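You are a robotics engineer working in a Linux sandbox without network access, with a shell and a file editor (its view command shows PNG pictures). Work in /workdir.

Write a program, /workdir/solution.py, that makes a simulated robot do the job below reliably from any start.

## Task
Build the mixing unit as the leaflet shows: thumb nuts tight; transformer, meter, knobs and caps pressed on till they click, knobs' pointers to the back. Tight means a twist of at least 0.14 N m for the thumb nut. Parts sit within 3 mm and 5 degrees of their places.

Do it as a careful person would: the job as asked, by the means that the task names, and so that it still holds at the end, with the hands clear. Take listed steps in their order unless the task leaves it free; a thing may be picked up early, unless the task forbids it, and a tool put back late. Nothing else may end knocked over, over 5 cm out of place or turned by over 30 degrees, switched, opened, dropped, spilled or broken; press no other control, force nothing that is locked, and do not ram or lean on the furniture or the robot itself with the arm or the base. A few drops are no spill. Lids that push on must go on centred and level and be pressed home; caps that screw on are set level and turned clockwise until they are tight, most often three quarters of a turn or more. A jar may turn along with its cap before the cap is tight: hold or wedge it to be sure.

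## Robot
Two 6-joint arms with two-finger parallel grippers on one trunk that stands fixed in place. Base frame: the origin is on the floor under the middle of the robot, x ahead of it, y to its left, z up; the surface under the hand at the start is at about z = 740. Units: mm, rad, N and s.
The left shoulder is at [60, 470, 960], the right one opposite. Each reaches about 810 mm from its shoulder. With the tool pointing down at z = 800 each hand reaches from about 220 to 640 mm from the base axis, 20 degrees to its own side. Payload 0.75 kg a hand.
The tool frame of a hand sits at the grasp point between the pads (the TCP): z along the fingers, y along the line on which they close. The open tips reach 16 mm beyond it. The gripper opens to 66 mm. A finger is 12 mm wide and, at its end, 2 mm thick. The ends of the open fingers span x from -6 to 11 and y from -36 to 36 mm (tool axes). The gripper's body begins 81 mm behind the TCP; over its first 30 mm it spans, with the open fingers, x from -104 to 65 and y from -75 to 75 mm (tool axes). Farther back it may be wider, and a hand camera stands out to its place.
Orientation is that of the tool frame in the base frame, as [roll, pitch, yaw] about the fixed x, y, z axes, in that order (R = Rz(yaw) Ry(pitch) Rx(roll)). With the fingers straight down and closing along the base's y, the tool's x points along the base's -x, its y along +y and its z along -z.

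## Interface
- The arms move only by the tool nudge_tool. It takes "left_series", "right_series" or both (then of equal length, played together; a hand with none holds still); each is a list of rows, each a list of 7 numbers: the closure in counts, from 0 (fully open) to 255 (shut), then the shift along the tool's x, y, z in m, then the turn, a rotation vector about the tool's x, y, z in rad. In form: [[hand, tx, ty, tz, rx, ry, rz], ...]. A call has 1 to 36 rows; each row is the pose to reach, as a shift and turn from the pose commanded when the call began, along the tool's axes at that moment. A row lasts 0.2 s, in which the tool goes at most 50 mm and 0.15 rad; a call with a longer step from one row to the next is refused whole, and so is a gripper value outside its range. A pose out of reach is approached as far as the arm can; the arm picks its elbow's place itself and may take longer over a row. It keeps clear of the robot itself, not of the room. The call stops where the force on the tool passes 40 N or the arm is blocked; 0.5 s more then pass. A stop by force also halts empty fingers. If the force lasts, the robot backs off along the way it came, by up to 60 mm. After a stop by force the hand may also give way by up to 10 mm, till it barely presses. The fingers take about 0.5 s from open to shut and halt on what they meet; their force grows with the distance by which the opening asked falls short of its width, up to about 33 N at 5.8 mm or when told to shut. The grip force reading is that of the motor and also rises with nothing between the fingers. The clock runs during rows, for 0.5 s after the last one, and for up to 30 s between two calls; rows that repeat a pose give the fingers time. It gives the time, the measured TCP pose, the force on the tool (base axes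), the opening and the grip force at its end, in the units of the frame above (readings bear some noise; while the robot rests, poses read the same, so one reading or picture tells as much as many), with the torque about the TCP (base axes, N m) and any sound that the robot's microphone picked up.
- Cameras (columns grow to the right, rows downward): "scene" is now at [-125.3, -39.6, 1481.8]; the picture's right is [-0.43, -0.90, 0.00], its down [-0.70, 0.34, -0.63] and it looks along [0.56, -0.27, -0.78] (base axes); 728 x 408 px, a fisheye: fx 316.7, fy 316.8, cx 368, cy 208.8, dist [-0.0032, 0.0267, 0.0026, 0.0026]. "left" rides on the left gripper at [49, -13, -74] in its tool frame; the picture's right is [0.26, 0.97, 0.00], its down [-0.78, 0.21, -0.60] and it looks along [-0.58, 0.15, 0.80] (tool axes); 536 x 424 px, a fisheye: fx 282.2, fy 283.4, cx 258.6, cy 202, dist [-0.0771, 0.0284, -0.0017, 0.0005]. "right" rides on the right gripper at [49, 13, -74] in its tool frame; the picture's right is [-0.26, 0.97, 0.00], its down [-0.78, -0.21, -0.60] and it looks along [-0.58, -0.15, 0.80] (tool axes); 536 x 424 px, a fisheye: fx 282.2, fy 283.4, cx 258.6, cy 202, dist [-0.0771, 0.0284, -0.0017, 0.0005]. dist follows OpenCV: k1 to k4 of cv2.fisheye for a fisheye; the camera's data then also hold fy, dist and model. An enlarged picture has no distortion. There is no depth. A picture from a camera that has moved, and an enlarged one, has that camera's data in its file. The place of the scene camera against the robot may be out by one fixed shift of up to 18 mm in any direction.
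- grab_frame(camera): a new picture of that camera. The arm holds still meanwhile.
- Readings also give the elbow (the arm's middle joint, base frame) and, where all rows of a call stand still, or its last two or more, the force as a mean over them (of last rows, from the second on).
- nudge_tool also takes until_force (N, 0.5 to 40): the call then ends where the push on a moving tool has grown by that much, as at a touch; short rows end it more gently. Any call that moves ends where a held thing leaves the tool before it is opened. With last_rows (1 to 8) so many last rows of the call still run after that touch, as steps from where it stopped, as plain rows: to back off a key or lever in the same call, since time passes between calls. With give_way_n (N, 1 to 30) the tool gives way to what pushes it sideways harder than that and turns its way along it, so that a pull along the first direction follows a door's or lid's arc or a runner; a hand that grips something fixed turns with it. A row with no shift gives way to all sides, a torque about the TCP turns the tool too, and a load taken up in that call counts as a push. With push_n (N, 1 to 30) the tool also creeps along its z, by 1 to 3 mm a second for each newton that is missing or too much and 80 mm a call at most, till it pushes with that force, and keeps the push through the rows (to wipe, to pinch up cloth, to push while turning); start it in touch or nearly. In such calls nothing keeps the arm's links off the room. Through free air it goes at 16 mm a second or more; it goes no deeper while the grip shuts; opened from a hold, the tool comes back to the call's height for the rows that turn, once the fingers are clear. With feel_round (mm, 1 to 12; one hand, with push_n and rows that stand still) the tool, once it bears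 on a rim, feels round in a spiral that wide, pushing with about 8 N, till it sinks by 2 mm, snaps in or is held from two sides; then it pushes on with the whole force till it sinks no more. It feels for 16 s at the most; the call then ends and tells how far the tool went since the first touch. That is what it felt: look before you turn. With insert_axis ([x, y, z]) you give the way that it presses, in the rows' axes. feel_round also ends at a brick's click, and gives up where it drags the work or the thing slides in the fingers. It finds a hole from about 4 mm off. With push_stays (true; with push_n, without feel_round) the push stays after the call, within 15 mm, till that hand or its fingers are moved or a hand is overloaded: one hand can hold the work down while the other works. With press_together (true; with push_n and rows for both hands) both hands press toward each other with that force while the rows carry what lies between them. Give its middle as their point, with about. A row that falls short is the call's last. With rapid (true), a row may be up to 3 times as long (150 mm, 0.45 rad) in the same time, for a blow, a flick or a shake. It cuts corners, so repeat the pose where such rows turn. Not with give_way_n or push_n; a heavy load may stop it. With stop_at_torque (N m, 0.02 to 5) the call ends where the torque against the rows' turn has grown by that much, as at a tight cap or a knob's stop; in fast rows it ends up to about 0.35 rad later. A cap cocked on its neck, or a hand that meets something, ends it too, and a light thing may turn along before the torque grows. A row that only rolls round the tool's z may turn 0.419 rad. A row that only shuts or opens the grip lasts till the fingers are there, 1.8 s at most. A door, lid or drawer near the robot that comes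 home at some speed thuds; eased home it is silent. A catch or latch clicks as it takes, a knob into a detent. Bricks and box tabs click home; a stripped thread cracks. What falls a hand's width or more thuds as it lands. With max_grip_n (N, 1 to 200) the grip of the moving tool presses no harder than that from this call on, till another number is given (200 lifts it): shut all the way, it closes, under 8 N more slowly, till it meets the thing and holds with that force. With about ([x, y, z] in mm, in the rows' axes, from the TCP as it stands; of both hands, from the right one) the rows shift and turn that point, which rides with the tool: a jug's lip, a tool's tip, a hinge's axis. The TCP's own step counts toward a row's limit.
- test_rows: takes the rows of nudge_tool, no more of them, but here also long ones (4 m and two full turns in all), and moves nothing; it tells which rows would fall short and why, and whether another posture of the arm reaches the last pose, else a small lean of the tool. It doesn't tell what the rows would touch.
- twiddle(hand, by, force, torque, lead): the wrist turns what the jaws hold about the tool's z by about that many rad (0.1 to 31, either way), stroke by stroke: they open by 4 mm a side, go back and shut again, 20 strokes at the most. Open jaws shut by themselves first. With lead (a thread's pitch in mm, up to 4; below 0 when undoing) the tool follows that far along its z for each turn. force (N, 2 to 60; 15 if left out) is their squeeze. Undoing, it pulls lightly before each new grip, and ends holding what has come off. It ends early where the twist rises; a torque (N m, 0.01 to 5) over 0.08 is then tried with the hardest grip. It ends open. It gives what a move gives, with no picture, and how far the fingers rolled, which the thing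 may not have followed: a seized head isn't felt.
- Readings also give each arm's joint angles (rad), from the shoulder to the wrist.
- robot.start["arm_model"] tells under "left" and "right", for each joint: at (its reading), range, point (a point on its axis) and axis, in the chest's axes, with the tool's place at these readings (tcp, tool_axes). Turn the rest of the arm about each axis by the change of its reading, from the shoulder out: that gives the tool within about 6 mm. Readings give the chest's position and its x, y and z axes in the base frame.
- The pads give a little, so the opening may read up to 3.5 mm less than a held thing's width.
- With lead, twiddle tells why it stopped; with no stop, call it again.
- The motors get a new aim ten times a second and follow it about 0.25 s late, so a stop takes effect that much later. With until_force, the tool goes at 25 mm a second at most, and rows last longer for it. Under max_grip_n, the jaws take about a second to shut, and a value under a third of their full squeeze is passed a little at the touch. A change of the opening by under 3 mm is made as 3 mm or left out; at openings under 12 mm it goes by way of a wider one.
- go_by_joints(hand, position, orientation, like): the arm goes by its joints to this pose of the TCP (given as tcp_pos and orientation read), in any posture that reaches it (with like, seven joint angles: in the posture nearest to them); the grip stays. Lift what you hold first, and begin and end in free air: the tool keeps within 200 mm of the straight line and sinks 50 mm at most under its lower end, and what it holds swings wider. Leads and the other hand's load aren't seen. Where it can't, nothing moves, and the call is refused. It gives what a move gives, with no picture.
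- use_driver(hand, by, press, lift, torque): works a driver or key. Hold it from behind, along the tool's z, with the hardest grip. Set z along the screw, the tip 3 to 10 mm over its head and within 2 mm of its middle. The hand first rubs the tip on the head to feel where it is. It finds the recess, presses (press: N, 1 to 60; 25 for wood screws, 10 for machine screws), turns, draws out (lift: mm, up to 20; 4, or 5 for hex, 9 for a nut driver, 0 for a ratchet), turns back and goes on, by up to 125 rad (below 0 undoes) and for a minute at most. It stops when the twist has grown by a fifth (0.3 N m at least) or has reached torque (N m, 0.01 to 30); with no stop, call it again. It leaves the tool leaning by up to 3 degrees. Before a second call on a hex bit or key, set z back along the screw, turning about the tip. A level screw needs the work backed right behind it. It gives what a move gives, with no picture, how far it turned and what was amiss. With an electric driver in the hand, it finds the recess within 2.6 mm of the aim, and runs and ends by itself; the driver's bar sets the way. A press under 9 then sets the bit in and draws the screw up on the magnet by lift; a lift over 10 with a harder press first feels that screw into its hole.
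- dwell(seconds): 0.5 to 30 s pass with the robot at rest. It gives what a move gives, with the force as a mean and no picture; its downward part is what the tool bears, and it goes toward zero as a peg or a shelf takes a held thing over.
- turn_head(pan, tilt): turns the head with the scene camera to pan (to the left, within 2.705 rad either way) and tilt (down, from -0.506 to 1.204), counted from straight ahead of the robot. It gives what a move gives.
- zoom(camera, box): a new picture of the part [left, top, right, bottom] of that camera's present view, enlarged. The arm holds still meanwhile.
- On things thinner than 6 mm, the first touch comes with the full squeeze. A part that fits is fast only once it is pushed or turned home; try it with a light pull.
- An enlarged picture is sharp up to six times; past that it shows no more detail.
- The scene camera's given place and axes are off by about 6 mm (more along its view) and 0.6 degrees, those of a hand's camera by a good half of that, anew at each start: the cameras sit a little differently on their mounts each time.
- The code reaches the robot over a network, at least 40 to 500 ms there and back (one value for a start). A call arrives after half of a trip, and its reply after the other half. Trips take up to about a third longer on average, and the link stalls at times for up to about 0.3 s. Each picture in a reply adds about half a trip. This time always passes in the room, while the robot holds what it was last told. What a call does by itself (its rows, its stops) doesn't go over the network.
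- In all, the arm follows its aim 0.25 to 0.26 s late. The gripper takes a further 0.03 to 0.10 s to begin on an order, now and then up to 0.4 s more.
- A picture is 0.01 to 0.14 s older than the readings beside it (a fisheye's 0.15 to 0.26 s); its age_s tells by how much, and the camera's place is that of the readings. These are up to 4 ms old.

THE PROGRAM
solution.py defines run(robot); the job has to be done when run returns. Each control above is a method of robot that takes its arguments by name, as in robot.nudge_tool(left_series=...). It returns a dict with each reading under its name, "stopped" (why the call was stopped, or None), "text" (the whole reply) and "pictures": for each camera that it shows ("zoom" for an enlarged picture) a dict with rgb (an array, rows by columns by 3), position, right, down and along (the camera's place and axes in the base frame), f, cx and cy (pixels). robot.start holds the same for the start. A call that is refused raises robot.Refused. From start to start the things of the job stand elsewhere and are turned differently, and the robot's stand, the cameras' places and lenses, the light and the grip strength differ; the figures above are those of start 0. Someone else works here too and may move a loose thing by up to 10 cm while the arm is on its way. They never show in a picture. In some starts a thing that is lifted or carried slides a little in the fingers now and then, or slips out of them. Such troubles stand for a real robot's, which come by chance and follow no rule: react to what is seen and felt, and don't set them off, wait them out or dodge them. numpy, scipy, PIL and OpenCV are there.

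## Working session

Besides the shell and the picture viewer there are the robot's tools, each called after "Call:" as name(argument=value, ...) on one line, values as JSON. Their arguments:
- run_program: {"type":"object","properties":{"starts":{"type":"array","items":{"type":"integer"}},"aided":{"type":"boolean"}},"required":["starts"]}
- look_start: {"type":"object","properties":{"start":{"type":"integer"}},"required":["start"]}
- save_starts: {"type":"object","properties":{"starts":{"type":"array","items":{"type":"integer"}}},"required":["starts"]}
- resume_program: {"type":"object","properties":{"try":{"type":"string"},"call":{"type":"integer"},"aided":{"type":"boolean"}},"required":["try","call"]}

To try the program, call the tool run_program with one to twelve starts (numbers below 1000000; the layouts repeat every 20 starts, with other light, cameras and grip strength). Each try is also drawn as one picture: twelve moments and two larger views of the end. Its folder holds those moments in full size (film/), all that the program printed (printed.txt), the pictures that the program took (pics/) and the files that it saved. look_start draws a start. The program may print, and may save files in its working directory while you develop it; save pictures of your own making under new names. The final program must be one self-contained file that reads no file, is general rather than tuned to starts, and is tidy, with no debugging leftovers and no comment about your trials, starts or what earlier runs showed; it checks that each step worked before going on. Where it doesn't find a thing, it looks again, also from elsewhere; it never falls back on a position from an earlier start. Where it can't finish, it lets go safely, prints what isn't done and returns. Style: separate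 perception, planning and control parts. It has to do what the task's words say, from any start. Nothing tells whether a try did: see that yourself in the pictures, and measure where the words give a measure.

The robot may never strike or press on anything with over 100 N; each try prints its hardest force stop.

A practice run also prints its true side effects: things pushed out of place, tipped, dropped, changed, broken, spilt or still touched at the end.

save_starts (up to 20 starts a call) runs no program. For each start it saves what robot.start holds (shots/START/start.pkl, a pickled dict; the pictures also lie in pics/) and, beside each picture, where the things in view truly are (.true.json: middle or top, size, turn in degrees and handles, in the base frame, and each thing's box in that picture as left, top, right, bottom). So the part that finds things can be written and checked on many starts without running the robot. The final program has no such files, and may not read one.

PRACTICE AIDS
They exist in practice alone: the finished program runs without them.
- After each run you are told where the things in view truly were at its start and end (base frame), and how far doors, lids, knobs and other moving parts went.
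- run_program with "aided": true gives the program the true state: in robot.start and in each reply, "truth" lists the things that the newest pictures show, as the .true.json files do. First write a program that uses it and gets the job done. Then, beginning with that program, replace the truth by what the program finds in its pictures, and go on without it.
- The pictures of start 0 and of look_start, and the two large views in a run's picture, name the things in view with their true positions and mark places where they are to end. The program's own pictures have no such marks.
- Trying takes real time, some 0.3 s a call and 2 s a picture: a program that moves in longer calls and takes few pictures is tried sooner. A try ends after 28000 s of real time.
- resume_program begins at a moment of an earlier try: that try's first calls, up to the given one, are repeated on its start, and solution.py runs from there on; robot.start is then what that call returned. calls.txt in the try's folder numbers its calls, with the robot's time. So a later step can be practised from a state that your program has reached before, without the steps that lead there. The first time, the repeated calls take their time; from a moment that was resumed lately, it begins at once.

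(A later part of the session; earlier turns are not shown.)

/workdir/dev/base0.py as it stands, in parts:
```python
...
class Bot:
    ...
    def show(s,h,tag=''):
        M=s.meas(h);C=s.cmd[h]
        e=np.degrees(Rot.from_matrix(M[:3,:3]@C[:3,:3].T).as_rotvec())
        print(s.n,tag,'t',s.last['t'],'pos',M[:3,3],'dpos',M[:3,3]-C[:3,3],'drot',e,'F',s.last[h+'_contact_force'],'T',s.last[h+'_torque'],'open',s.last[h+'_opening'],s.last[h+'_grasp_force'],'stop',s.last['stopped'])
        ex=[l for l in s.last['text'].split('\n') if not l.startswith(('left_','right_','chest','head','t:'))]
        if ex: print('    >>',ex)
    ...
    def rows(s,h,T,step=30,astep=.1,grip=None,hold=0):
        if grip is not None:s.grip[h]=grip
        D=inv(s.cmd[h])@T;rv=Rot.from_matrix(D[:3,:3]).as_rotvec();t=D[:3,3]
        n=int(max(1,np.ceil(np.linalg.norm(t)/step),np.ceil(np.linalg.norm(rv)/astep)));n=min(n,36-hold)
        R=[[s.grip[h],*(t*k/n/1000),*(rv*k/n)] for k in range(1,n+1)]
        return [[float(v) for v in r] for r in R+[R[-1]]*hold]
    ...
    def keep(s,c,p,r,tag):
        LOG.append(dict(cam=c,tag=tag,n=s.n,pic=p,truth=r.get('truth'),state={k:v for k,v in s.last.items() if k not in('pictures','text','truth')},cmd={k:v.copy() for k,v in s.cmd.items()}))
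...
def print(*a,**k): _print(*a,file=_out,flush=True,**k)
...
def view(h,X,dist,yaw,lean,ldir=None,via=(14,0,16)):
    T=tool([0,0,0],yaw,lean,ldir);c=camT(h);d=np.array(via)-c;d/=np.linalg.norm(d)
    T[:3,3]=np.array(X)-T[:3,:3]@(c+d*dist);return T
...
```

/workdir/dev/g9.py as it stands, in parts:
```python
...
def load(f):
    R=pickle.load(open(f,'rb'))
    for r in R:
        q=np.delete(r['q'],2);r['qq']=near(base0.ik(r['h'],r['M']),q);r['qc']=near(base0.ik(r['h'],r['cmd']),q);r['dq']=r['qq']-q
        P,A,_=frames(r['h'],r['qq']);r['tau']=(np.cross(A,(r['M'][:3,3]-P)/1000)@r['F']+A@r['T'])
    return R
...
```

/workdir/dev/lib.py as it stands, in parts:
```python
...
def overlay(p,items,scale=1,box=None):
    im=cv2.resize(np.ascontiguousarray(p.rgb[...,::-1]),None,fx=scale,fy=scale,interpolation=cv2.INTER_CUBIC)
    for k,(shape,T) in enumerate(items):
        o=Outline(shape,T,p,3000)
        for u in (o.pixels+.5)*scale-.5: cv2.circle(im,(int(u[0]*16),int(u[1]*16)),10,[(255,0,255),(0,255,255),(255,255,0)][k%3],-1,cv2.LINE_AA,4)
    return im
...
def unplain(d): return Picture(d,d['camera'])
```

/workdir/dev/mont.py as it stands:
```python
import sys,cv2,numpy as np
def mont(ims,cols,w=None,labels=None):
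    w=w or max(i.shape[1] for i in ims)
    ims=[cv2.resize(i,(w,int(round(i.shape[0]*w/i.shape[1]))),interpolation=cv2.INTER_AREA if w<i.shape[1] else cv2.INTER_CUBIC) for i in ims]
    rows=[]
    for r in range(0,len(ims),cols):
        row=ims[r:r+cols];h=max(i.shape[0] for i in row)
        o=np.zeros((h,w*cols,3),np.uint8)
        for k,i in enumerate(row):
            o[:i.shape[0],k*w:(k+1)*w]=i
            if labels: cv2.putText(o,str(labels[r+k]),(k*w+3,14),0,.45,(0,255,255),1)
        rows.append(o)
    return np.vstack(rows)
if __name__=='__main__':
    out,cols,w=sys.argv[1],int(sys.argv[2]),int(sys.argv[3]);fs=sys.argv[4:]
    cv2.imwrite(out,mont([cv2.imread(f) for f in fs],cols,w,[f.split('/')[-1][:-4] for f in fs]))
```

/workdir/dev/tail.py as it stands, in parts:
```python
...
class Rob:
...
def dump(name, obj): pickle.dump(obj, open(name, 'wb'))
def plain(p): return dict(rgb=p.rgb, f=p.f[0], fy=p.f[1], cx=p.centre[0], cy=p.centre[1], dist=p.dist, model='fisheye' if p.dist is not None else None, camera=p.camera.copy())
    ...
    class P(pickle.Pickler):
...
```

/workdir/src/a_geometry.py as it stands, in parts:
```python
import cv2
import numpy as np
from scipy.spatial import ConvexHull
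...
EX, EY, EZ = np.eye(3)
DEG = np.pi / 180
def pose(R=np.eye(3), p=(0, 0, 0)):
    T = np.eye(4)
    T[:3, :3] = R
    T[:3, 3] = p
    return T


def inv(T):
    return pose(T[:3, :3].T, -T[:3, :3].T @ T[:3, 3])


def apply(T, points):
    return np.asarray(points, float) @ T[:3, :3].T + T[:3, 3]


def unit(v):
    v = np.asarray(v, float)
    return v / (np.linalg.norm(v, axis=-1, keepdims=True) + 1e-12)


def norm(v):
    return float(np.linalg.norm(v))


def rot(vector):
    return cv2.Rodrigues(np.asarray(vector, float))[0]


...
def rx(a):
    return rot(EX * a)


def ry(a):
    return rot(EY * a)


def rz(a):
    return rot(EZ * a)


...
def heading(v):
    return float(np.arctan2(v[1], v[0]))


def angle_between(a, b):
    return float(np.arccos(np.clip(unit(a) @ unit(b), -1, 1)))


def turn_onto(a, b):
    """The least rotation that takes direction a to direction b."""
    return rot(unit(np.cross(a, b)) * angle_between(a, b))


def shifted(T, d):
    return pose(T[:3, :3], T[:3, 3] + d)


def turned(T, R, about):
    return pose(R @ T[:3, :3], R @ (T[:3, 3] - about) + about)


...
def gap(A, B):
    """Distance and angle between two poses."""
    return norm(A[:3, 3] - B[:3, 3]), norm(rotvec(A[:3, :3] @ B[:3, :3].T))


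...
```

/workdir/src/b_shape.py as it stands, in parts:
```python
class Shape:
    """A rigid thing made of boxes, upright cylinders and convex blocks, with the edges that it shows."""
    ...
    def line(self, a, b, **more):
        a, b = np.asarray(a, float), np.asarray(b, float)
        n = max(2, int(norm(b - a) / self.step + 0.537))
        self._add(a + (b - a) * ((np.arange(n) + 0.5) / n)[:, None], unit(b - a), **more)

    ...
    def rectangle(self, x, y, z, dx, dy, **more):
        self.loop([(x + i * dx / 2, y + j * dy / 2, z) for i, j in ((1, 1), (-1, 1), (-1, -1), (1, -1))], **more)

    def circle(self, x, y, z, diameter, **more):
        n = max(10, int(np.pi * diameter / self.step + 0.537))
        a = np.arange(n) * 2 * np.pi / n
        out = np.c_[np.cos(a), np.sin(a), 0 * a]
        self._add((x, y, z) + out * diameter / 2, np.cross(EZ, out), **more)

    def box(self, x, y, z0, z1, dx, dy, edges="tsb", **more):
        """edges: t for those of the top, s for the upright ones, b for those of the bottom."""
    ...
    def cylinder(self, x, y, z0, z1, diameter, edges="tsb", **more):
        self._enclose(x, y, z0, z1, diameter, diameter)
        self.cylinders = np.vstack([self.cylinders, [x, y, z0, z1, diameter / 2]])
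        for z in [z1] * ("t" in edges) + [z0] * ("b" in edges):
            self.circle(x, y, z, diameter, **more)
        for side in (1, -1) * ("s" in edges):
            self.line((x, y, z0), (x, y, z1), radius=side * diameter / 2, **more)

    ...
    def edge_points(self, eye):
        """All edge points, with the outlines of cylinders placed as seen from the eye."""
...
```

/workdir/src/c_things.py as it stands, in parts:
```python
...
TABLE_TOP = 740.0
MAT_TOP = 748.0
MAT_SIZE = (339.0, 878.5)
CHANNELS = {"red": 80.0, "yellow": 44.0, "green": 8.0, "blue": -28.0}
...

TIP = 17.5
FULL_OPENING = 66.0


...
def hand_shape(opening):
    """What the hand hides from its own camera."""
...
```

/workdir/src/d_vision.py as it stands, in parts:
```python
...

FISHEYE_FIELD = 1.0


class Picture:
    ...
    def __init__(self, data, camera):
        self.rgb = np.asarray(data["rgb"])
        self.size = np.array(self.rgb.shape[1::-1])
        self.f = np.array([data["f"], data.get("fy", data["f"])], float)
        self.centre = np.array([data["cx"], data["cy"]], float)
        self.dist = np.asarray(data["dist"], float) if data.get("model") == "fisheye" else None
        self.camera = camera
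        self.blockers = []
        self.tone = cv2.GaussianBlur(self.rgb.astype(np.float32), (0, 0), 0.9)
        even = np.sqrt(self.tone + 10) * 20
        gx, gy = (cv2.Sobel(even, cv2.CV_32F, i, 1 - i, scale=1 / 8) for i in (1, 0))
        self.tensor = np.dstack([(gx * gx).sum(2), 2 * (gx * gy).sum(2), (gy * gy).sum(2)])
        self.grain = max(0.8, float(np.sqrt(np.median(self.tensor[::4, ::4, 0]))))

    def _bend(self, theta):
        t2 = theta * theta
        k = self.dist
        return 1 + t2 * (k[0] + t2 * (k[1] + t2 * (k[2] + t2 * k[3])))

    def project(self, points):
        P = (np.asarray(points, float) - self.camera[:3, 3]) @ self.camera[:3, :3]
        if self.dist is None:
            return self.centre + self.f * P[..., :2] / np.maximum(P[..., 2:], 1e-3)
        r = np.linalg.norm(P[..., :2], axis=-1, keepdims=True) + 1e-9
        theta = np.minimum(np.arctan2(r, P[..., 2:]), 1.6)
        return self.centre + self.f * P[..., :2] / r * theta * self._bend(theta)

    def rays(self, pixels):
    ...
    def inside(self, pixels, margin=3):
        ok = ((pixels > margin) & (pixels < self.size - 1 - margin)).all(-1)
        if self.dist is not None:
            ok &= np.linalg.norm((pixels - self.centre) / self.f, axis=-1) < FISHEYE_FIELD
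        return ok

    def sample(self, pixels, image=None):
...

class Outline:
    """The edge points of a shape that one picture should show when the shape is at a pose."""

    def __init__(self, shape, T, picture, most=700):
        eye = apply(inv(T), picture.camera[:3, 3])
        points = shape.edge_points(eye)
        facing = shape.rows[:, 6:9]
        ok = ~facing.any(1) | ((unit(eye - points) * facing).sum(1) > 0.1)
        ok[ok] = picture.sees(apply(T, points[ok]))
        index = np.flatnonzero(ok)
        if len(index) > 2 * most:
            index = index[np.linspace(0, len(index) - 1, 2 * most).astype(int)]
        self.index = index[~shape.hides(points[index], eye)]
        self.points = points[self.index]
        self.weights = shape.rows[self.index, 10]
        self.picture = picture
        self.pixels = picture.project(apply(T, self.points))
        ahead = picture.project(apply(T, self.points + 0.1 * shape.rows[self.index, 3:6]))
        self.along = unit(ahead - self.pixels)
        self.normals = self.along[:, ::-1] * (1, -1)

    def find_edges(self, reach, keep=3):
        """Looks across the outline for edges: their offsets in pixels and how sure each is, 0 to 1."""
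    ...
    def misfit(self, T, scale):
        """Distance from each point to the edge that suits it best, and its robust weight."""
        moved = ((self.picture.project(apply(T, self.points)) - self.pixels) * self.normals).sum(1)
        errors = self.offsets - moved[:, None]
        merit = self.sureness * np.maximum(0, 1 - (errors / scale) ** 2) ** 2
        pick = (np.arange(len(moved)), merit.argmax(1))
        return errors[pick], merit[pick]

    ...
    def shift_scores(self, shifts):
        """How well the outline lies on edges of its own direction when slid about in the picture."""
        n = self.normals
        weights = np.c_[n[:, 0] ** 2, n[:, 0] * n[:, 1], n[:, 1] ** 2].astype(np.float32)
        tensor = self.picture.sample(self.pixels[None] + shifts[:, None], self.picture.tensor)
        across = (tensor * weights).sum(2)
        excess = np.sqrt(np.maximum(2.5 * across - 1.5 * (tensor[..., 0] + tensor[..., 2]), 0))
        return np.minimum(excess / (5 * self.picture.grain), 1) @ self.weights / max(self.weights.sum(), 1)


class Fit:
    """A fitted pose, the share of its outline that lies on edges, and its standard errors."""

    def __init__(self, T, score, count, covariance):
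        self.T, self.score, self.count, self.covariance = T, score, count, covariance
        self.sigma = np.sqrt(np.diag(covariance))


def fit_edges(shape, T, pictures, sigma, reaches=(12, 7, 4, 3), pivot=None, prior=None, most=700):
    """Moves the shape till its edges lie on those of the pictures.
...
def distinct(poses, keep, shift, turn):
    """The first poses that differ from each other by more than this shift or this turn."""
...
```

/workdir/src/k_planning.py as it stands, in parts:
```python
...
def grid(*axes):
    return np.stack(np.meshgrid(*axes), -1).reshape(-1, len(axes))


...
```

```bash
cd /workdir && mkdir -p backup && cp -r src backup/src_0 && python3 - <<'E'
p='src/c_things.py';s=open(p).read()
new='''

class Kind:
    """A kind of small part.

    Its plain body, a box or a cylinder from the height low to the top, is what a search looks for. The whole
    shape then tells which way round the part is; a turn by period about its axis leaves it as it was.
    """

    def __init__(self, name, size, colours, period, add_details, is_round=True, low=0.0):
        self.name, self.colours, self.period, self.is_round, self.low = name, colours, period, is_round, low
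        self.size = np.array(size, float)
        self.height = size[2]
        self.middle = np.array([0, 0, (low + self.height) / 2])
        self.plain, self.shape = Shape(1.5), Shape(0.8)
        if is_round:
            self.plain.cylinder(0, 0, low, self.height, size[0])
        else:
            self.plain.box(0, 0, low, self.height, *size[:2])
        add_details(self.shape, size[0], self.height)
        spins = np.arange(0, period, 7.5 * DEG if is_round else np.pi) if period else [0]
        self.turns = [turned(np.eye(4), rx(flip) @ rz(spin), self.middle) for flip in (0, np.pi) for spin in spins]
        self.skin = self.shape.edge_points(EX * 1e3)[::2]

    def resting_turns(self):
        """How the plain body may lie on a level top, up to a turn about the upright."""
        return [np.eye(3), rx(np.pi / 2)] + [ry(np.pi / 2)] * (not self.is_round)


def nut_details(s, diameter, top):
    s.cylinder(0, 0, 4, top, diameter)
    s.cylinder(0, 0, 0, 4, 15)
    s.circle(0, 0, top, 5.6, facing=EZ)
    s.circle(0, 0, 0, 5.6, facing=-EZ)


def transformer_details(s, diameter, top):
    s.cylinder(0, 0, 0, top - 1, diameter)
    s.cylinder(0, 0, top - 1, top, diameter - 2, edges="t")


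def knob_details(s, diameter, top):
    transformer_details(s, diameter, top)
    r = diameter / 2
    s.circle(0, 0, 0, 6.5, facing=-EZ)
    s.rectangle((r - 0.5) / 2, 0, top + 0.4, r - 1.5, 2, facing=EZ, weight=2.0)
    for y in (1, -1):
        s.line((r + 0.4, y, 6), (r + 0.4, y, top - 2), facing=EX)


def cap_details(s, length, top):
    s.box(0, 0, 0, 10, length, 15)
    s.box(0, 0, 10, top, length - 1, 14, edges="ts")
    s.rectangle(0, 0, top + 0.3, 2, 13, facing=EZ, weight=2.0)


def meter_details(s, depth, top):
    s.box(0, 0, 0, top, depth, 32)
    s.rectangle(0, 0, top, depth - 2, 30, facing=EZ)


NUT = Kind("thumb nut", (21.6, 21.6, 13), ("orange", "yellow"), 0, nut_details, low=4)
TRANSFORMER = Kind("transformer", (22, 22, 24), ("orange", "yellow"), 0, transformer_details)
METER = Kind("meter", (24, 32, 34), ("black",), 2 * np.pi, meter_details, is_round=False)
MASTER = Kind("master knob", (28, 28, 17), ("black",), 2 * np.pi, knob_details)
KNOB = Kind("gain knob", (20, 20, 17), tuple(CHANNELS), 2 * np.pi, knob_details)
CAP = Kind("fader cap", (22, 15, 15), tuple(CHANNELS), np.pi, cap_details, is_round=False)
KINDS = (NUT, TRANSFORMER, METER, MASTER, KNOB, CAP)

TIP = 17.5
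'''
s=s.replace('''
TIP = 17.5
''',new)
open(p,'w').write(s)

p='src/d_vision.py';s=open(p).read()
s=s.replace('''        self.along = unit(ahead - self.pixels)
''','''        self.along = unit(ahead - self.pixels)
        self.lengths = shape.step * np.linalg.norm(np.cross(unit(self.points - eye), shape.rows[self.index, 3:6]), axis=1)
''')
s=s.replace('''        return np.minimum(excess / (5 * self.picture.grain), 1) @ self.weights / max(self.weights.sum(), 1)
''','''        return (np.minimum(excess / (5 * self.picture.grain), 1) - CHANCE) @ (self.weights * self.lengths)
''')
s=s.replace('''FISHEYE_FIELD = 1.0
''','''FISHEYE_FIELD = 1.0
CHANCE = 0.4
''')
s=s.replace('''class Outline:
''','''class Cutout(Picture):
    """The surroundings of a point in a picture, redrawn without distortion at so many pixels a mm."""

    def __init__(self, source, point, width, scale):
        eye, axes = source.camera[:3, 3], source.camera[:3, :3]
        scale = min(scale, 1.6 * source.f[0] / norm(point - eye))
        n, f = int(width * scale), scale * norm(point - eye)
        camera = pose(turn_onto(axes[:, 2], point - eye) @ axes, eye)
        steps = (np.arange(2 * n) / 2 - 0.25 - n / 2) / f
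        pixels = source.project(apply(camera, np.dstack([*np.meshgrid(steps, steps), np.ones((2 * n, 2 * n))])))
        fine = cv2.remap(source.rgb, pixels.astype(np.float32), None, cv2.INTER_LINEAR, borderMode=cv2.BORDER_REPLICATE)
        super().__init__(dict(rgb=cv2.resize(fine, (n, n), interpolation=cv2.INTER_AREA), f=f, cx=n / 2, cy=n / 2), camera)
        self.source, self.scale = source, scale

    def sees(self, points):
        return self.inside(self.project(points)) & self.source.sees(points)


class Outline:
''')
open(p,'w').write(s)
E
cat > src/j_parts.py <<'E'
# =====================================================================================
# Perception: finding the small parts, and telling what they are and how they lie
# =====================================================================================

HUES = {"red": (-25, 11), "orange": (11, 37), "yellow": (37, 80), "green": (80, 180), "blue": (180, 280)}


class Part:
    """A small part as last seen. Its margins tell how sure it is which end is its top, and where it points."""

    def __init__(self, kind, colour, T, score=0.0, merit=0.0, margins=(0.0, 0.0)):
        self.kind, self.colour, self.T, self.score, self.merit = kind, colour, T, score, merit
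        self.end_margin, self.spin_margin = margins

    @property
    def centre(self):
        return apply(self.T, self.kind.middle)

    @property
    def tilt(self):
        return angle_between(self.T[:3, 2], EZ)

    @property
    def name(self):
        return f"{self.colour} {self.kind.name}" if self.kind in (KNOB, CAP) else self.kind.name


def beyond_mat(mat, points):
    """How far points lie outside the mat's edges, along its length and its width."""
    return np.abs(apply(inv(mat), points)[..., :2]) - np.array(MAT_SIZE) / 2


def ground_level(mat, points, margin=0.0):
    return np.where(beyond_mat(mat, points).max(-1) < margin, MAT_TOP, TABLE_TOP)


def settled(kind, T, eye, mat):
    """The pose, slid along the line of sight, at which a part rests on the mat or the table."""
    ray = unit(eye - apply(T, kind.middle))
    for _ in range(2):
        skin = apply(T, kind.skin)
        T = shifted(T, ray * (ground_level(mat, skin, -2.0) - skin[:, 2]).max() / ray[2])
    return T


def resting_turns(kind, mat, point):
    """The turns in which a part may rest at a point: level, or slanting from an edge of the mat nearby."""
    level = [rz(yaw) @ R for k, R in enumerate(kind.resting_turns())
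             for yaw in np.arange(0, np.pi, 15 * DEG)[:1 if kind.is_round and k == 0 else None]]
    turns = list(level)
    side = np.sign(apply(inv(mat), point))
    for axis, beyond in enumerate(beyond_mat(mat, point)):
        if -6 < beyond < 22:
            edge = np.cross(EZ, side[axis] * mat[:3, axis])
            turns += [rot(edge * slant * DEG) @ R for slant in (18, 38) for R in level]
    return turns


def colour_at(picture, kind, T):
    """The name of the colour that a part shows on its upper side."""
    top = np.r_[apply(T, kind.middle)[:2], apply(T, kind.skin)[:, 2].max() - 1]
    spots = top + grid(*[np.linspace(-5, 5, 7)] * 2, [0])
    rgb = np.median(picture.sample(picture.project(spots)), 0)
    hue = cv2.cvtColor(rgb[None, None], cv2.COLOR_RGB2HSV)[0, 0, 0]
    if np.ptp(rgb) < 14 + 0.16 * rgb.max():
        return "black" if rgb.max() < 175 else "yellow"
    return next((name for name, (low, high) in HUES.items() if (hue - low) % 360 < high - low), "black")


def evidence(shape, T, pictures):
    """The length in mm of the shape's edges that the pictures show, less a share of all that they should show."""
    total = 0.0
    for picture in pictures:
        outline = Outline(shape, T, picture)
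        if len(outline.index):
            outline.find_edges(3)
            total += (outline.misfit(T, 3.0)[1] - CHANCE) @ (outline.weights * outline.lengths)
    return total


def right_way_round(kind, T, pictures, turns):
    """Of the turns that leave the plain body as it is, the one that suits the details, with its margins."""
    poses = [T @ turn for turn in turns]
    merits = np.array([evidence(kind.shape, P, pictures) for P in poses])
    best = poses[merits.argmax()]
    flipped = np.array([P[:3, 2] @ best[:3, 2] < 0 for P in poses])
    spun = np.array([gap(P, best)[1] > 25 * DEG for P in poses])
    return best, [merits.max() - merits[other].max(initial=-99) for other in (flipped, spun)]


def rough_poses(kind, view, point, mat, reach):
    """The poses near a point at which the plain body of a part lies best on edges."""
    steps = np.arange(-reach, reach + 0.1, 0.8) * view.scale
    shifts = grid(steps, steps)
    found = []
    for R in resting_turns(kind, mat, point):
        T = settled(kind, pose(R, point - R @ kind.middle), view.camera[:3, 3], mat)
        outline = Outline(kind.plain, T, view)
        if len(outline.index) > 10:
            scores = outline.shift_scores(shifts)
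            aside = turn_onto(view.rays(view.centre), view.rays(view.centre + shifts[scores.argmax()]))
            found.append((scores.max(), turned(T, aside, view.camera[:3, 3])))
    return [T for _, T in sorted(found, key=lambda item: -item[0])]


def refined(kind, T, views, mat, shape):
    T = settled(kind, T, views[0].camera[:3, 3], mat)
    lean = 0.01 if np.abs(T[2, :3]).max() > 0.9995 and T[2, 2] > 0.5 else 0.1
    return fit_edges(shape, T, views, [3, 3, 2, lean, lean, 0.2], (6, 4, 3), apply(T, kind.middle))


def recognise(picture, point, mat, kinds=KINDS, reach=8):
    """The part that lies within about reach mm of a point, or None."""
    coarse, fine = (Cutout(picture, point, 60 + 2 * reach, scale) for scale in (1.6, 3.2))
    parts = []
    for kind in kinds:
        poses = [T for T in rough_poses(kind, coarse, point, mat, reach)[:8] if colour_at(fine, kind, T) in kind.colours]
        for T in distinct(poses, 2, 6, 0.5):
            T = refined(kind, T, [fine], mat, kind.plain).T
            T, margins = right_way_round(kind, T, [fine], kind.turns)
            fit = refined(kind, T, [fine], mat, kind.shape)
            colour = colour_at(fine, kind, fit.T)
            if colour in kind.colours:
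                parts.append(Part(kind, colour, fit.T, fit.score, evidence(kind.shape, fit.T, [fine]), margins))
    parts.sort(key=lambda part: -part.merit)
    return parts
E
cat > dev/h3.py <<'E'
exec(open('/workdir/dev/lib.py').read())
ims=[];lab=[];res=[]
for s in (31,46):
    k=pickle.load(open(f'/workdir/runs/010_start{s}/keep.pkl','rb'))
    for i,v in enumerate(k['views']):
        t=v['t'];p=unplain(v['zoom']);p.blockers=[(hand_shape(v['opening']),v['tool'],1.0)]
        t0=time.time();ps=recognise(p,v['X']+(3,-2,0),k['mat']);dt=time.time()-t0
        if not ps: print(s,i,t['name'],'NONE');continue
        b=ps[0];o=[q for q in ps if q.kind is not b.kind]
        print(s,i,t['name'],t['tilt'],'->',b.name,f'{b.tilt/DEG:.0f} sc {b.score:.2f} m {b.merit:.0f} ({b.end_margin:.0f},{b.spin_margin:.0f})',b.centre-v['X'],[(q.name,round(q.merit)) for q in o[:1]],f'{dt:.1f}s')
        ims.append(overlay(Cutout(p,b.centre,46,5),[(b.kind.shape,b.T)]));lab.append(f'{s}:{i}');res.append((s,i,b.kind.name,b.T))
pickle.dump(res,open('/tmp/h3.pkl','wb'))
cv2.imwrite('/tmp/r15.png',mont(ims,7,230,lab))
E
cd dev && python3 h3.py
```

```text
31 0 gain knob 86 -> red gain knob 86 sc 0.94 m 79 (27,1) [ 0.71 -0.53 -1.73] [('red fader cap', 19)] 1.1s
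31 1 gain knob 86 -> red gain knob 87 sc 0.96 m 87 (32,9) [-0.48  0.68 -2.08] [('red fader cap', 30)] 1.1s
31 2 gain knob 86 -> red gain knob 89 sc 0.85 m 61 (21,1) [-0.51 -0.3  -2.17] [('red fader cap', 39)] 1.1s
31 3 fader cap 34 -> red fader cap 33 sc 0.85 m 98 (37,37) [ 0.06  0.44 -1.91] [('red gain knob', 26)] 1.2s
31 4 fader cap 34 -> red fader cap 30 sc 0.83 m 103 (17,17) [-1.21 -0.47  2.45] [('red gain knob', 37)] 1.4s
31 5 fader cap 34 -> red fader cap 35 sc 0.87 m 92 (50,50) [-0.35 -1.08 -3.  ] [('red gain knob', 32)] 1.2s
31 6 gain knob 0 -> green gain knob 180 sc 0.86 m 60 (7,0) [ 0.38 -0.73 -2.42] [('green fader cap', 5)] 0.7s
31 7 fader cap 0 -> yellow fader cap 2 sc 0.80 m 94 (19,19) [ 0.06 -0.04  2.42] [('yellow gain knob', 32)] 0.7s
31 8 thumb nut 0 -> thumb nut 0 sc 0.88 m 60 (35,35) [ 0.24 -1.58  2.47] [('yellow gain knob', 37)] 0.8s
31 9 level meter 90 -> meter 91 sc 0.90 m 101 (14,0) [ 0.54 -3.15 -2.08] [('master knob', 22)] 0.6s
31 10 level meter 90 -> meter 91 sc 0.83 m 104 (0,0) [-0.36 -1.58 -1.  ] [('master knob', 67)] 0.6s
31 11 level meter 90 -> meter 88 sc 0.85 m 150 (30,0) [ 0.94 -3.23 -4.28] [('master knob', 20)] 0.6s
31 12 thumb nut 0 -> thumb nut 1 sc 0.86 m 56 (39,39) [-0.46 -2.24  2.98] [('transformer', 5)] 0.4s
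31 13 copper transformer 0 -> transformer 177 sc 0.66 m 26 (4,4) [ 0.53 -1.11 -0.36] [('thumb nut', 23)] 0.4s
31 14 thumb nut 38 -> thumb nut 38 sc 0.96 m 67 (41,41) [1.29 0.48 1.03] [('transformer', 20)] 0.9s
31 15 thumb nut 38 -> thumb nut 38 sc 0.97 m 67 (35,35) [ 0.05 -0.2   1.44] [('transformer', 19)] 1.0s
31 16 thumb nut 38 -> thumb nut 38 sc 0.95 m 65 (40,40) [0.97 0.37 2.06] [('transformer', 10)] 1.0s
31 17 thumb nut 90 -> thumb nut 174 sc 0.54 m 17 (1,1) [ 0.86  1.68 -3.63] [('transformer', 4)] 1.0s
31 18 thumb nut 90 -> thumb nut 176 sc 0.52 m 20 (1,1) [ 1.19 -0.23 -4.69] [('transformer', 8)] 1.0s
31 19 thumb nut 90 -> thumb nut 26 sc 0.58 m 16 (12,12) [0.19 0.29 1.16] [('transformer', 16)] 1.2s
46 0 gain knob 86 -> red gain knob 86 sc 0.93 m 77 (22,0) [-0.31  0.31 -2.56] [('red fader cap', 27)] 2.0s
46 1 gain knob 86 -> red gain knob 86 sc 0.90 m 79 (17,0) [ 0.26 -0.08 -2.6 ] [('red fader cap', 32)] 1.9s
46 2 gain knob 86 -> red gain knob 86 sc 0.89 m 86 (36,3) [ 0.16  1.1  -2.32] [('red fader cap', 23)] 1.9s
46 3 gain knob 0 -> green gain knob 0 sc 0.89 m 98 (6,6) [-0.08  0.52 -1.  ] [('green fader cap', 18)] 0.7s
46 4 fader cap 0 -> red fader cap 1 sc 0.91 m 113 (15,15) [0.27 0.71 2.58] [('red gain knob', 22)] 0.6s
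46 5 gain knob 0 -> blue gain knob 1 sc 0.92 m 102 (19,2) [-0.06 -0.1  -0.98] [('blue fader cap', 8)] 0.7s
46 6 fader cap 0 -> blue fader cap 0 sc 0.85 m 96 (35,35) [0.32 0.65 0.21] [('blue gain knob', 28)] 0.8s
46 7 thumb nut 0 -> thumb nut 1 sc 0.91 m 60 (30,30) [-0.62  0.    2.48] [('yellow gain knob', 3)] 0.7s
46 8 thumb nut 0 -> thumb nut 1 sc 0.92 m 58 (41,41) [ 0.03 -0.19  3.44] [('yellow gain knob', 38)] 0.7s
46 9 copper transformer 0 -> transformer 1 sc 0.82 m 59 (7,7) [-1.6   0.54 -0.08] [('thumb nut', 31)] 0.4s
46 10 thumb nut 0 -> thumb nut 1 sc 0.92 m 56 (28,28) [-0.41 -0.07  3.03] [('yellow gain knob', 32)] 0.7s
46 11 level meter 107 -> meter 75 sc 0.91 m 115 (0,0) [ 1.1  -0.88 -3.62] [('master knob', 16)] 1.2s
46 12 level meter 107 -> meter 107 sc 0.95 m 104 (0,0) [ 2.7   0.8  -4.27] [('master knob', -17)] 1.2s
46 13 level meter 107 -> meter 72 sc 0.76 m 118 (9,0) [-1.48  0.86 -4.29] [('master knob', -3)] 1.2s
46 14 thumb nut 90 -> thumb nut 18 sc 0.55 m 16 (16,16) [-1.09  2.3   0.59] [('transformer', 13)] 1.0s
46 15 thumb nut 90 -> transformer 105 sc 0.61 m 20 (6,6) [-10.13   3.26   4.35] [('thumb nut', 2)] 1.0s
46 16 thumb nut 90 -> transformer 155 sc 0.55 m 15 (7,7) [-11.3    4.64   5.44] [('thumb nut', 0)] 1.0s
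```

View /tmp/r15.png

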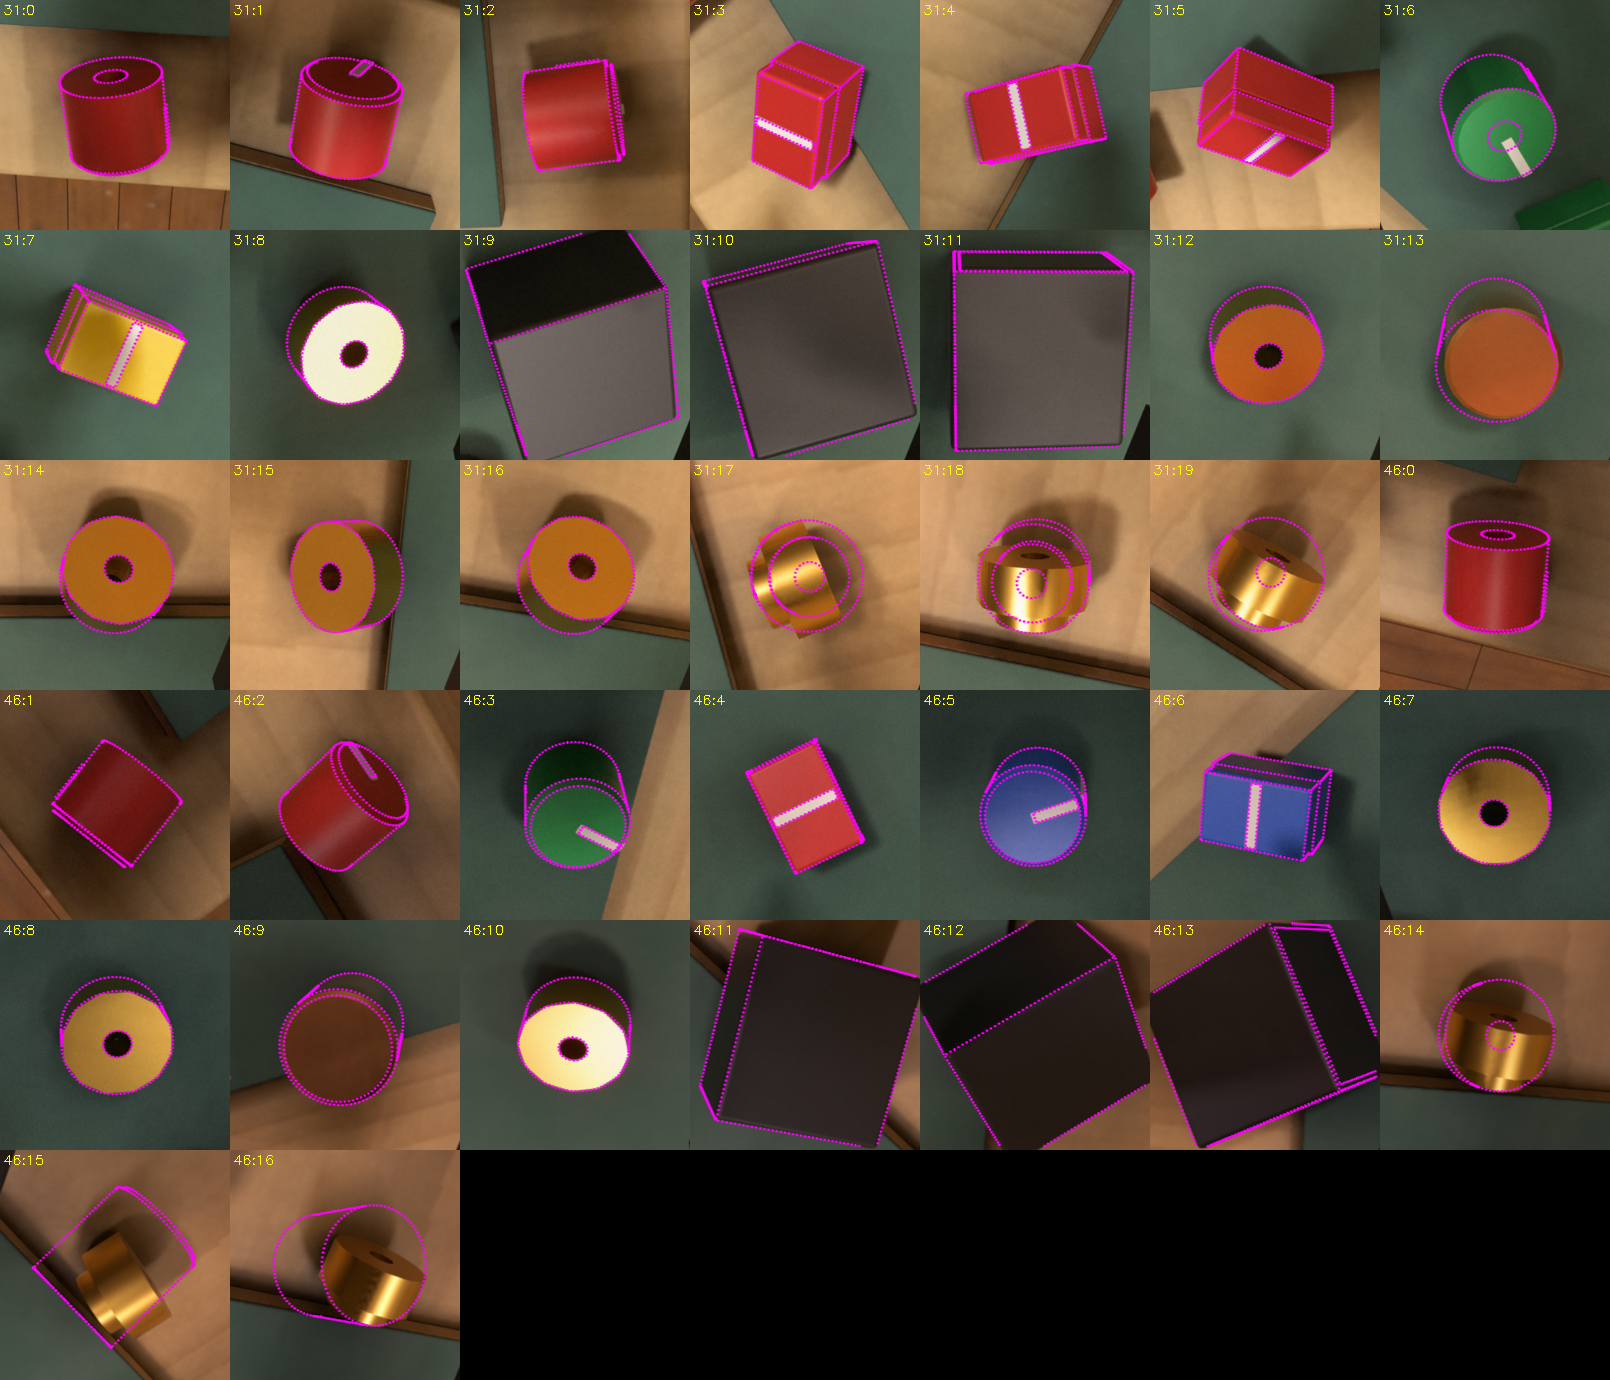

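```bash
cd /workdir && cat > dev/h4.py <<'E'
exec(open('/workdir/dev/lib.py').read())
ims=[]
for s,i in ((31,17),(31,18),(46,14),(46,15)):
    k=pickle.load(open(f'/workdir/runs/010_start{s}/keep.pkl','rb'));v=k['views'][i]
    p=unplain(v['zoom']);pt=v['X']+(3,-2,0);view=Cutout(p,pt,76,1.6);mat=k['mat'];kind=NUT
    steps = np.arange(-8, 8.1, 0.8) * view.scale;shifts = grid(steps, steps);out=[]
    for R in resting_turns(kind, mat, pt):
        T = settled(kind, pose(R, pt - R @ kind.middle), view.camera[:3, 3], mat)
        o = Outline(kind.plain, T, view);sc=o.shift_scores(shifts);out.append((round(sc.max()),round(angle_between(R[:,2],EZ)/DEG),round(heading(R[:,2])/DEG),round(o.lengths.sum())))
    print(view.grain,sorted(out)[::-1][:12])
    ims.append(view.rgb[...,::-1].copy());ims.append(np.clip(np.sqrt(view.tensor[...,[0]]+view.tensor[...,[2]])/5/view.grain*128,0,255).repeat(3,2).astype(np.uint8))
cv2.imwrite('/tmp/r16.png',mont(ims,4,300))
E
cd dev && python3 h4.py
```

```text
1.0334055423736572 [(49, 0, 0, 96), (44, 18, 90, 103), (38, 38, 90, 102), (36, 126, 71, 98), (36, 122, 54, 97), (34, 116, 38, 94), (33, 94, 14, 85), (31, 99, 12, 87), (31, 85, -14, 82), (31, 52, -90, 97), (30, 99, 29, 86), (28, 108, 25, 91)]
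0.9497118592262268 [(52, 0, 0, 102), (51, 38, 90, 103), (37, 18, 90, 68), (29, 108, 25, 84), (28, 90, -15, 82), (27, 99, 12, 82), (25, 85, -14, 82), (25, 58, -54, 89), (24, 72, -90, 82), (23, 116, 38, 86), (22, 81, -12, 83), (22, 81, -29, 82)]
0.8719860315322876 [(44, 18, 90, 103), (43, 38, 90, 104), (38, 0, 0, 103), (34, 116, 38, 93), (33, 108, 25, 93), (32, 99, 29, 88), (32, 90, 30, 84), (31, 94, 14, 88), (31, 90, 0, 89), (31, 90, -15, 91), (30, 90, 15, 86), (30, 90, 0, 89)]
0.9009789824485779 [(39, 85, -14, 98), (39, 81, -12, 95), (37, 90, 0, 100), (37, 90, 0, 99), (36, 116, 38, 100), (36, 90, 0, 100), (35, 90, -15, 100), (34, 90, 15, 98), (33, 108, 25, 101), (32, 94, 14, 100), (31, 38, 90, 98), (30, 103, 44, 96)]
```

View /tmp/r16.png

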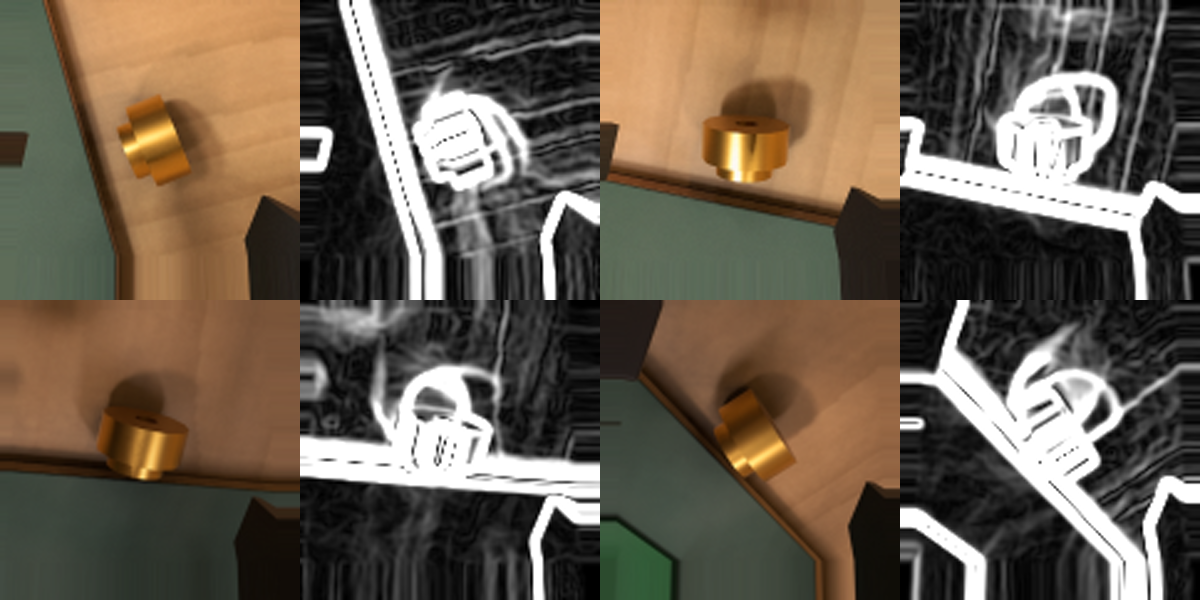

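```bash
cd /workdir && python3 - <<'E'
p='src/d_vision.py';s=open(p).read()
old=s[s.index("        self.tensor = np.dstack([(gx * gx)"):s.index("    def _bend(")]
new='''        self.tensor = np.dstack([(gx * gx).sum(2), 2 * (gx * gy).sum(2), (gy * gy).sum(2)])
        self.grain = max(0.8, float(np.sqrt(np.median(self.tensor[::4, ::4, 0]))))

    @cached_property
    def crests(self):
        """The directions of the picture's edges, along their crests alone and spread a little."""
        strength = np.sqrt(self.tensor[..., 0] + self.tensor[..., 2]) + 1e-3
        crest = strength > 0.85 * cv2.dilate(strength, np.ones((3, 3)))
        sureness = np.sqrt(np.clip((strength / self.grain - 2) / 12, 0, 1))
        return cv2.GaussianBlur(self.tensor * (2 * crest * sureness / strength ** 2)[..., None], (0, 0), 1.3)

'''
s=s.replace(old,new)
old=s[s.index("        tensor = self.picture.sample(self.pixels[None]"):s.index("class Fit:")]
new='''        crests = self.picture.sample(self.pixels[None] + shifts[:, None], self.picture.crests)
        along = np.einsum("spk,pk->sp", crests, 3 * weights - np.float32([2, 0, 2]))
        return (np.clip(along, 0, 1) - CHANCE / 2) @ (self.weights * self.lengths)


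'''
s=s.replace(old,new)
open(p,'w').write(s)
p='src/a_geometry.py';s=open(p).read()
s=s.replace("import cv2\n","from functools import cached_property\n\nimport cv2\n")
open(p,'w').write(s)
p='src/j_parts.py';s=open(p).read()
s=s.replace("np.arange(0, np.pi, 15 * DEG)","np.arange(0, np.pi, 12 * DEG)")
open(p,'w').write(s)
E
cd dev && python3 h4.py; cat g16.py | head -20
```

```text
1.0334055423736572 [(21, 0, 0, 96), (19, 93, 5, 85), (18, 95, 17, 85), (18, 92, 6, 84), (16, 90, 6, 84), (15, 101, 14, 88), (15, 90, -78, 82), (15, 86, -5, 82), (15, 38, 90, 102), (14, 88, -6, 83), (14, 72, -90, 87), (14, 18, 90, 103)]
0.9497118592262268 [(32, 72, -90, 82), (17, 90, 6, 82), (17, 0, 0, 102), (16, 72, -77, 82), (15, 108, 77, 82), (15, 38, 90, 103), (12, 52, -90, 90), (11, 93, 5, 62), (11, 92, 6, 66), (9, 101, 14, 83), (9, 90, 18, 83), (9, 84, -17, 82)]
0.8719860315322876 [(15, 90, -6, 90), (15, 88, -6, 89), (15, 86, -5, 88), (14, 92, 6, 89), (14, 90, 6, 88), (13, 93, 5, 90), (13, 79, -14, 85), (9, 84, -17, 88), (9, 72, -90, 61), (8, 0, 0, 103), (7, 90, 18, 86), (7, 18, 90, 103)]
0.9009789824485779 [(19, 86, -5, 98), (19, 72, -90, 83), (18, 88, -6, 98), (17, 90, -6, 100), (16, 90, -18, 99), (16, 84, -17, 97), (15, 108, 77, 86), (14, 92, 6, 100), (14, 90, 6, 99), (14, 79, -14, 95), (13, 93, 5, 100), (11, 90, -30, 99)]
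from lib import *
def survey(k):
    tiles=[unplain(d) for d in k['tiles']];w=unplain(k['wide']);t=time.time()
    f=find_mat(w);f=fit_edges(MAT,f.T,tiles,[12,12,12,.012,.012,.03],(12,8,5,3));sc=[f.score]
    E=levelling([(MAT_SIZE,f.T)],w.camera[:3,3]);mat=E@f.T
    for p in tiles+[w]: p.camera=E@p.camera
    F={n:find_fixture(n,w,tiles,mat,[5,5,2,.005,.005,.03]) for n in FIXTURES}
    E=levelling([(MAT_SIZE,mat)]+[(FIXTURES[n][1],F[n].T) for n in('board','panel')],w.camera[:3,3]);mat=laid_flat(E@mat)
    for p in tiles+[w]: p.camera=E@p.camera
    out={}
    for n in F:
        T=laid_flat(E@F[n].T);f=fit_edges(FIXTURES[n][0],T,nearest_first(tiles,T[:3,3]),FLAT,(4,3));out[n]=f.T;sc+=[f.score]
        if __name__=='__main__':print('  ',n,(inv(mat)@f.T)[:3,3],round(rotvec(inv(mat)@f.T)[2]*1e3,1),'free z',round((E@F[n].T)[2,3]-748,2),rotvec(E@F[n].T)[:2]*1e3)
    if __name__=='__main__':print(np.array(sc),mat[:3,3],rotvec(mat)[2],rotvec(E)*1e3,time.time()-t)
    return w,tiles,mat,out
if __name__=='__main__':
  for r in sys.argv[1:]: survey(pickle.load(open(r+'/keep.pkl','rb')))
```

```bash
cd /workdir && cat > dev/h4.py <<'E'
exec(open('/workdir/dev/lib.py').read())
ims=[]
for s,i in ((31,17),(31,18),(46,14),(46,15)):
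    k=pickle.load(open(f'/workdir/runs/010_start{s}/keep.pkl','rb'));v=k['views'][i]
    p=unplain(v['zoom']);pt=v['X'];view=Cutout(p,pt,50,6);mat=k['mat'];kind=NUT
    R=rz(v['t']['yaw']*DEG)@rx(np.pi/2)
    for R in (R,R@rx(np.pi)):
        T=pose(R,pt-R@(0,0,6.5));ims.append(overlay(view,[(NUT.shape,T)]))
    print(view.camera[:3,2])
cv2.imwrite('/tmp/r17.png',mont(ims,4,300))
E
cd dev && python3 h4.py
```

```text
[ 0.12 -0.01 -0.99]
[-0.04 -0.26 -0.96]
[ 0.32 -0.27 -0.91]
[ 0.66 -0.12 -0.74]
```

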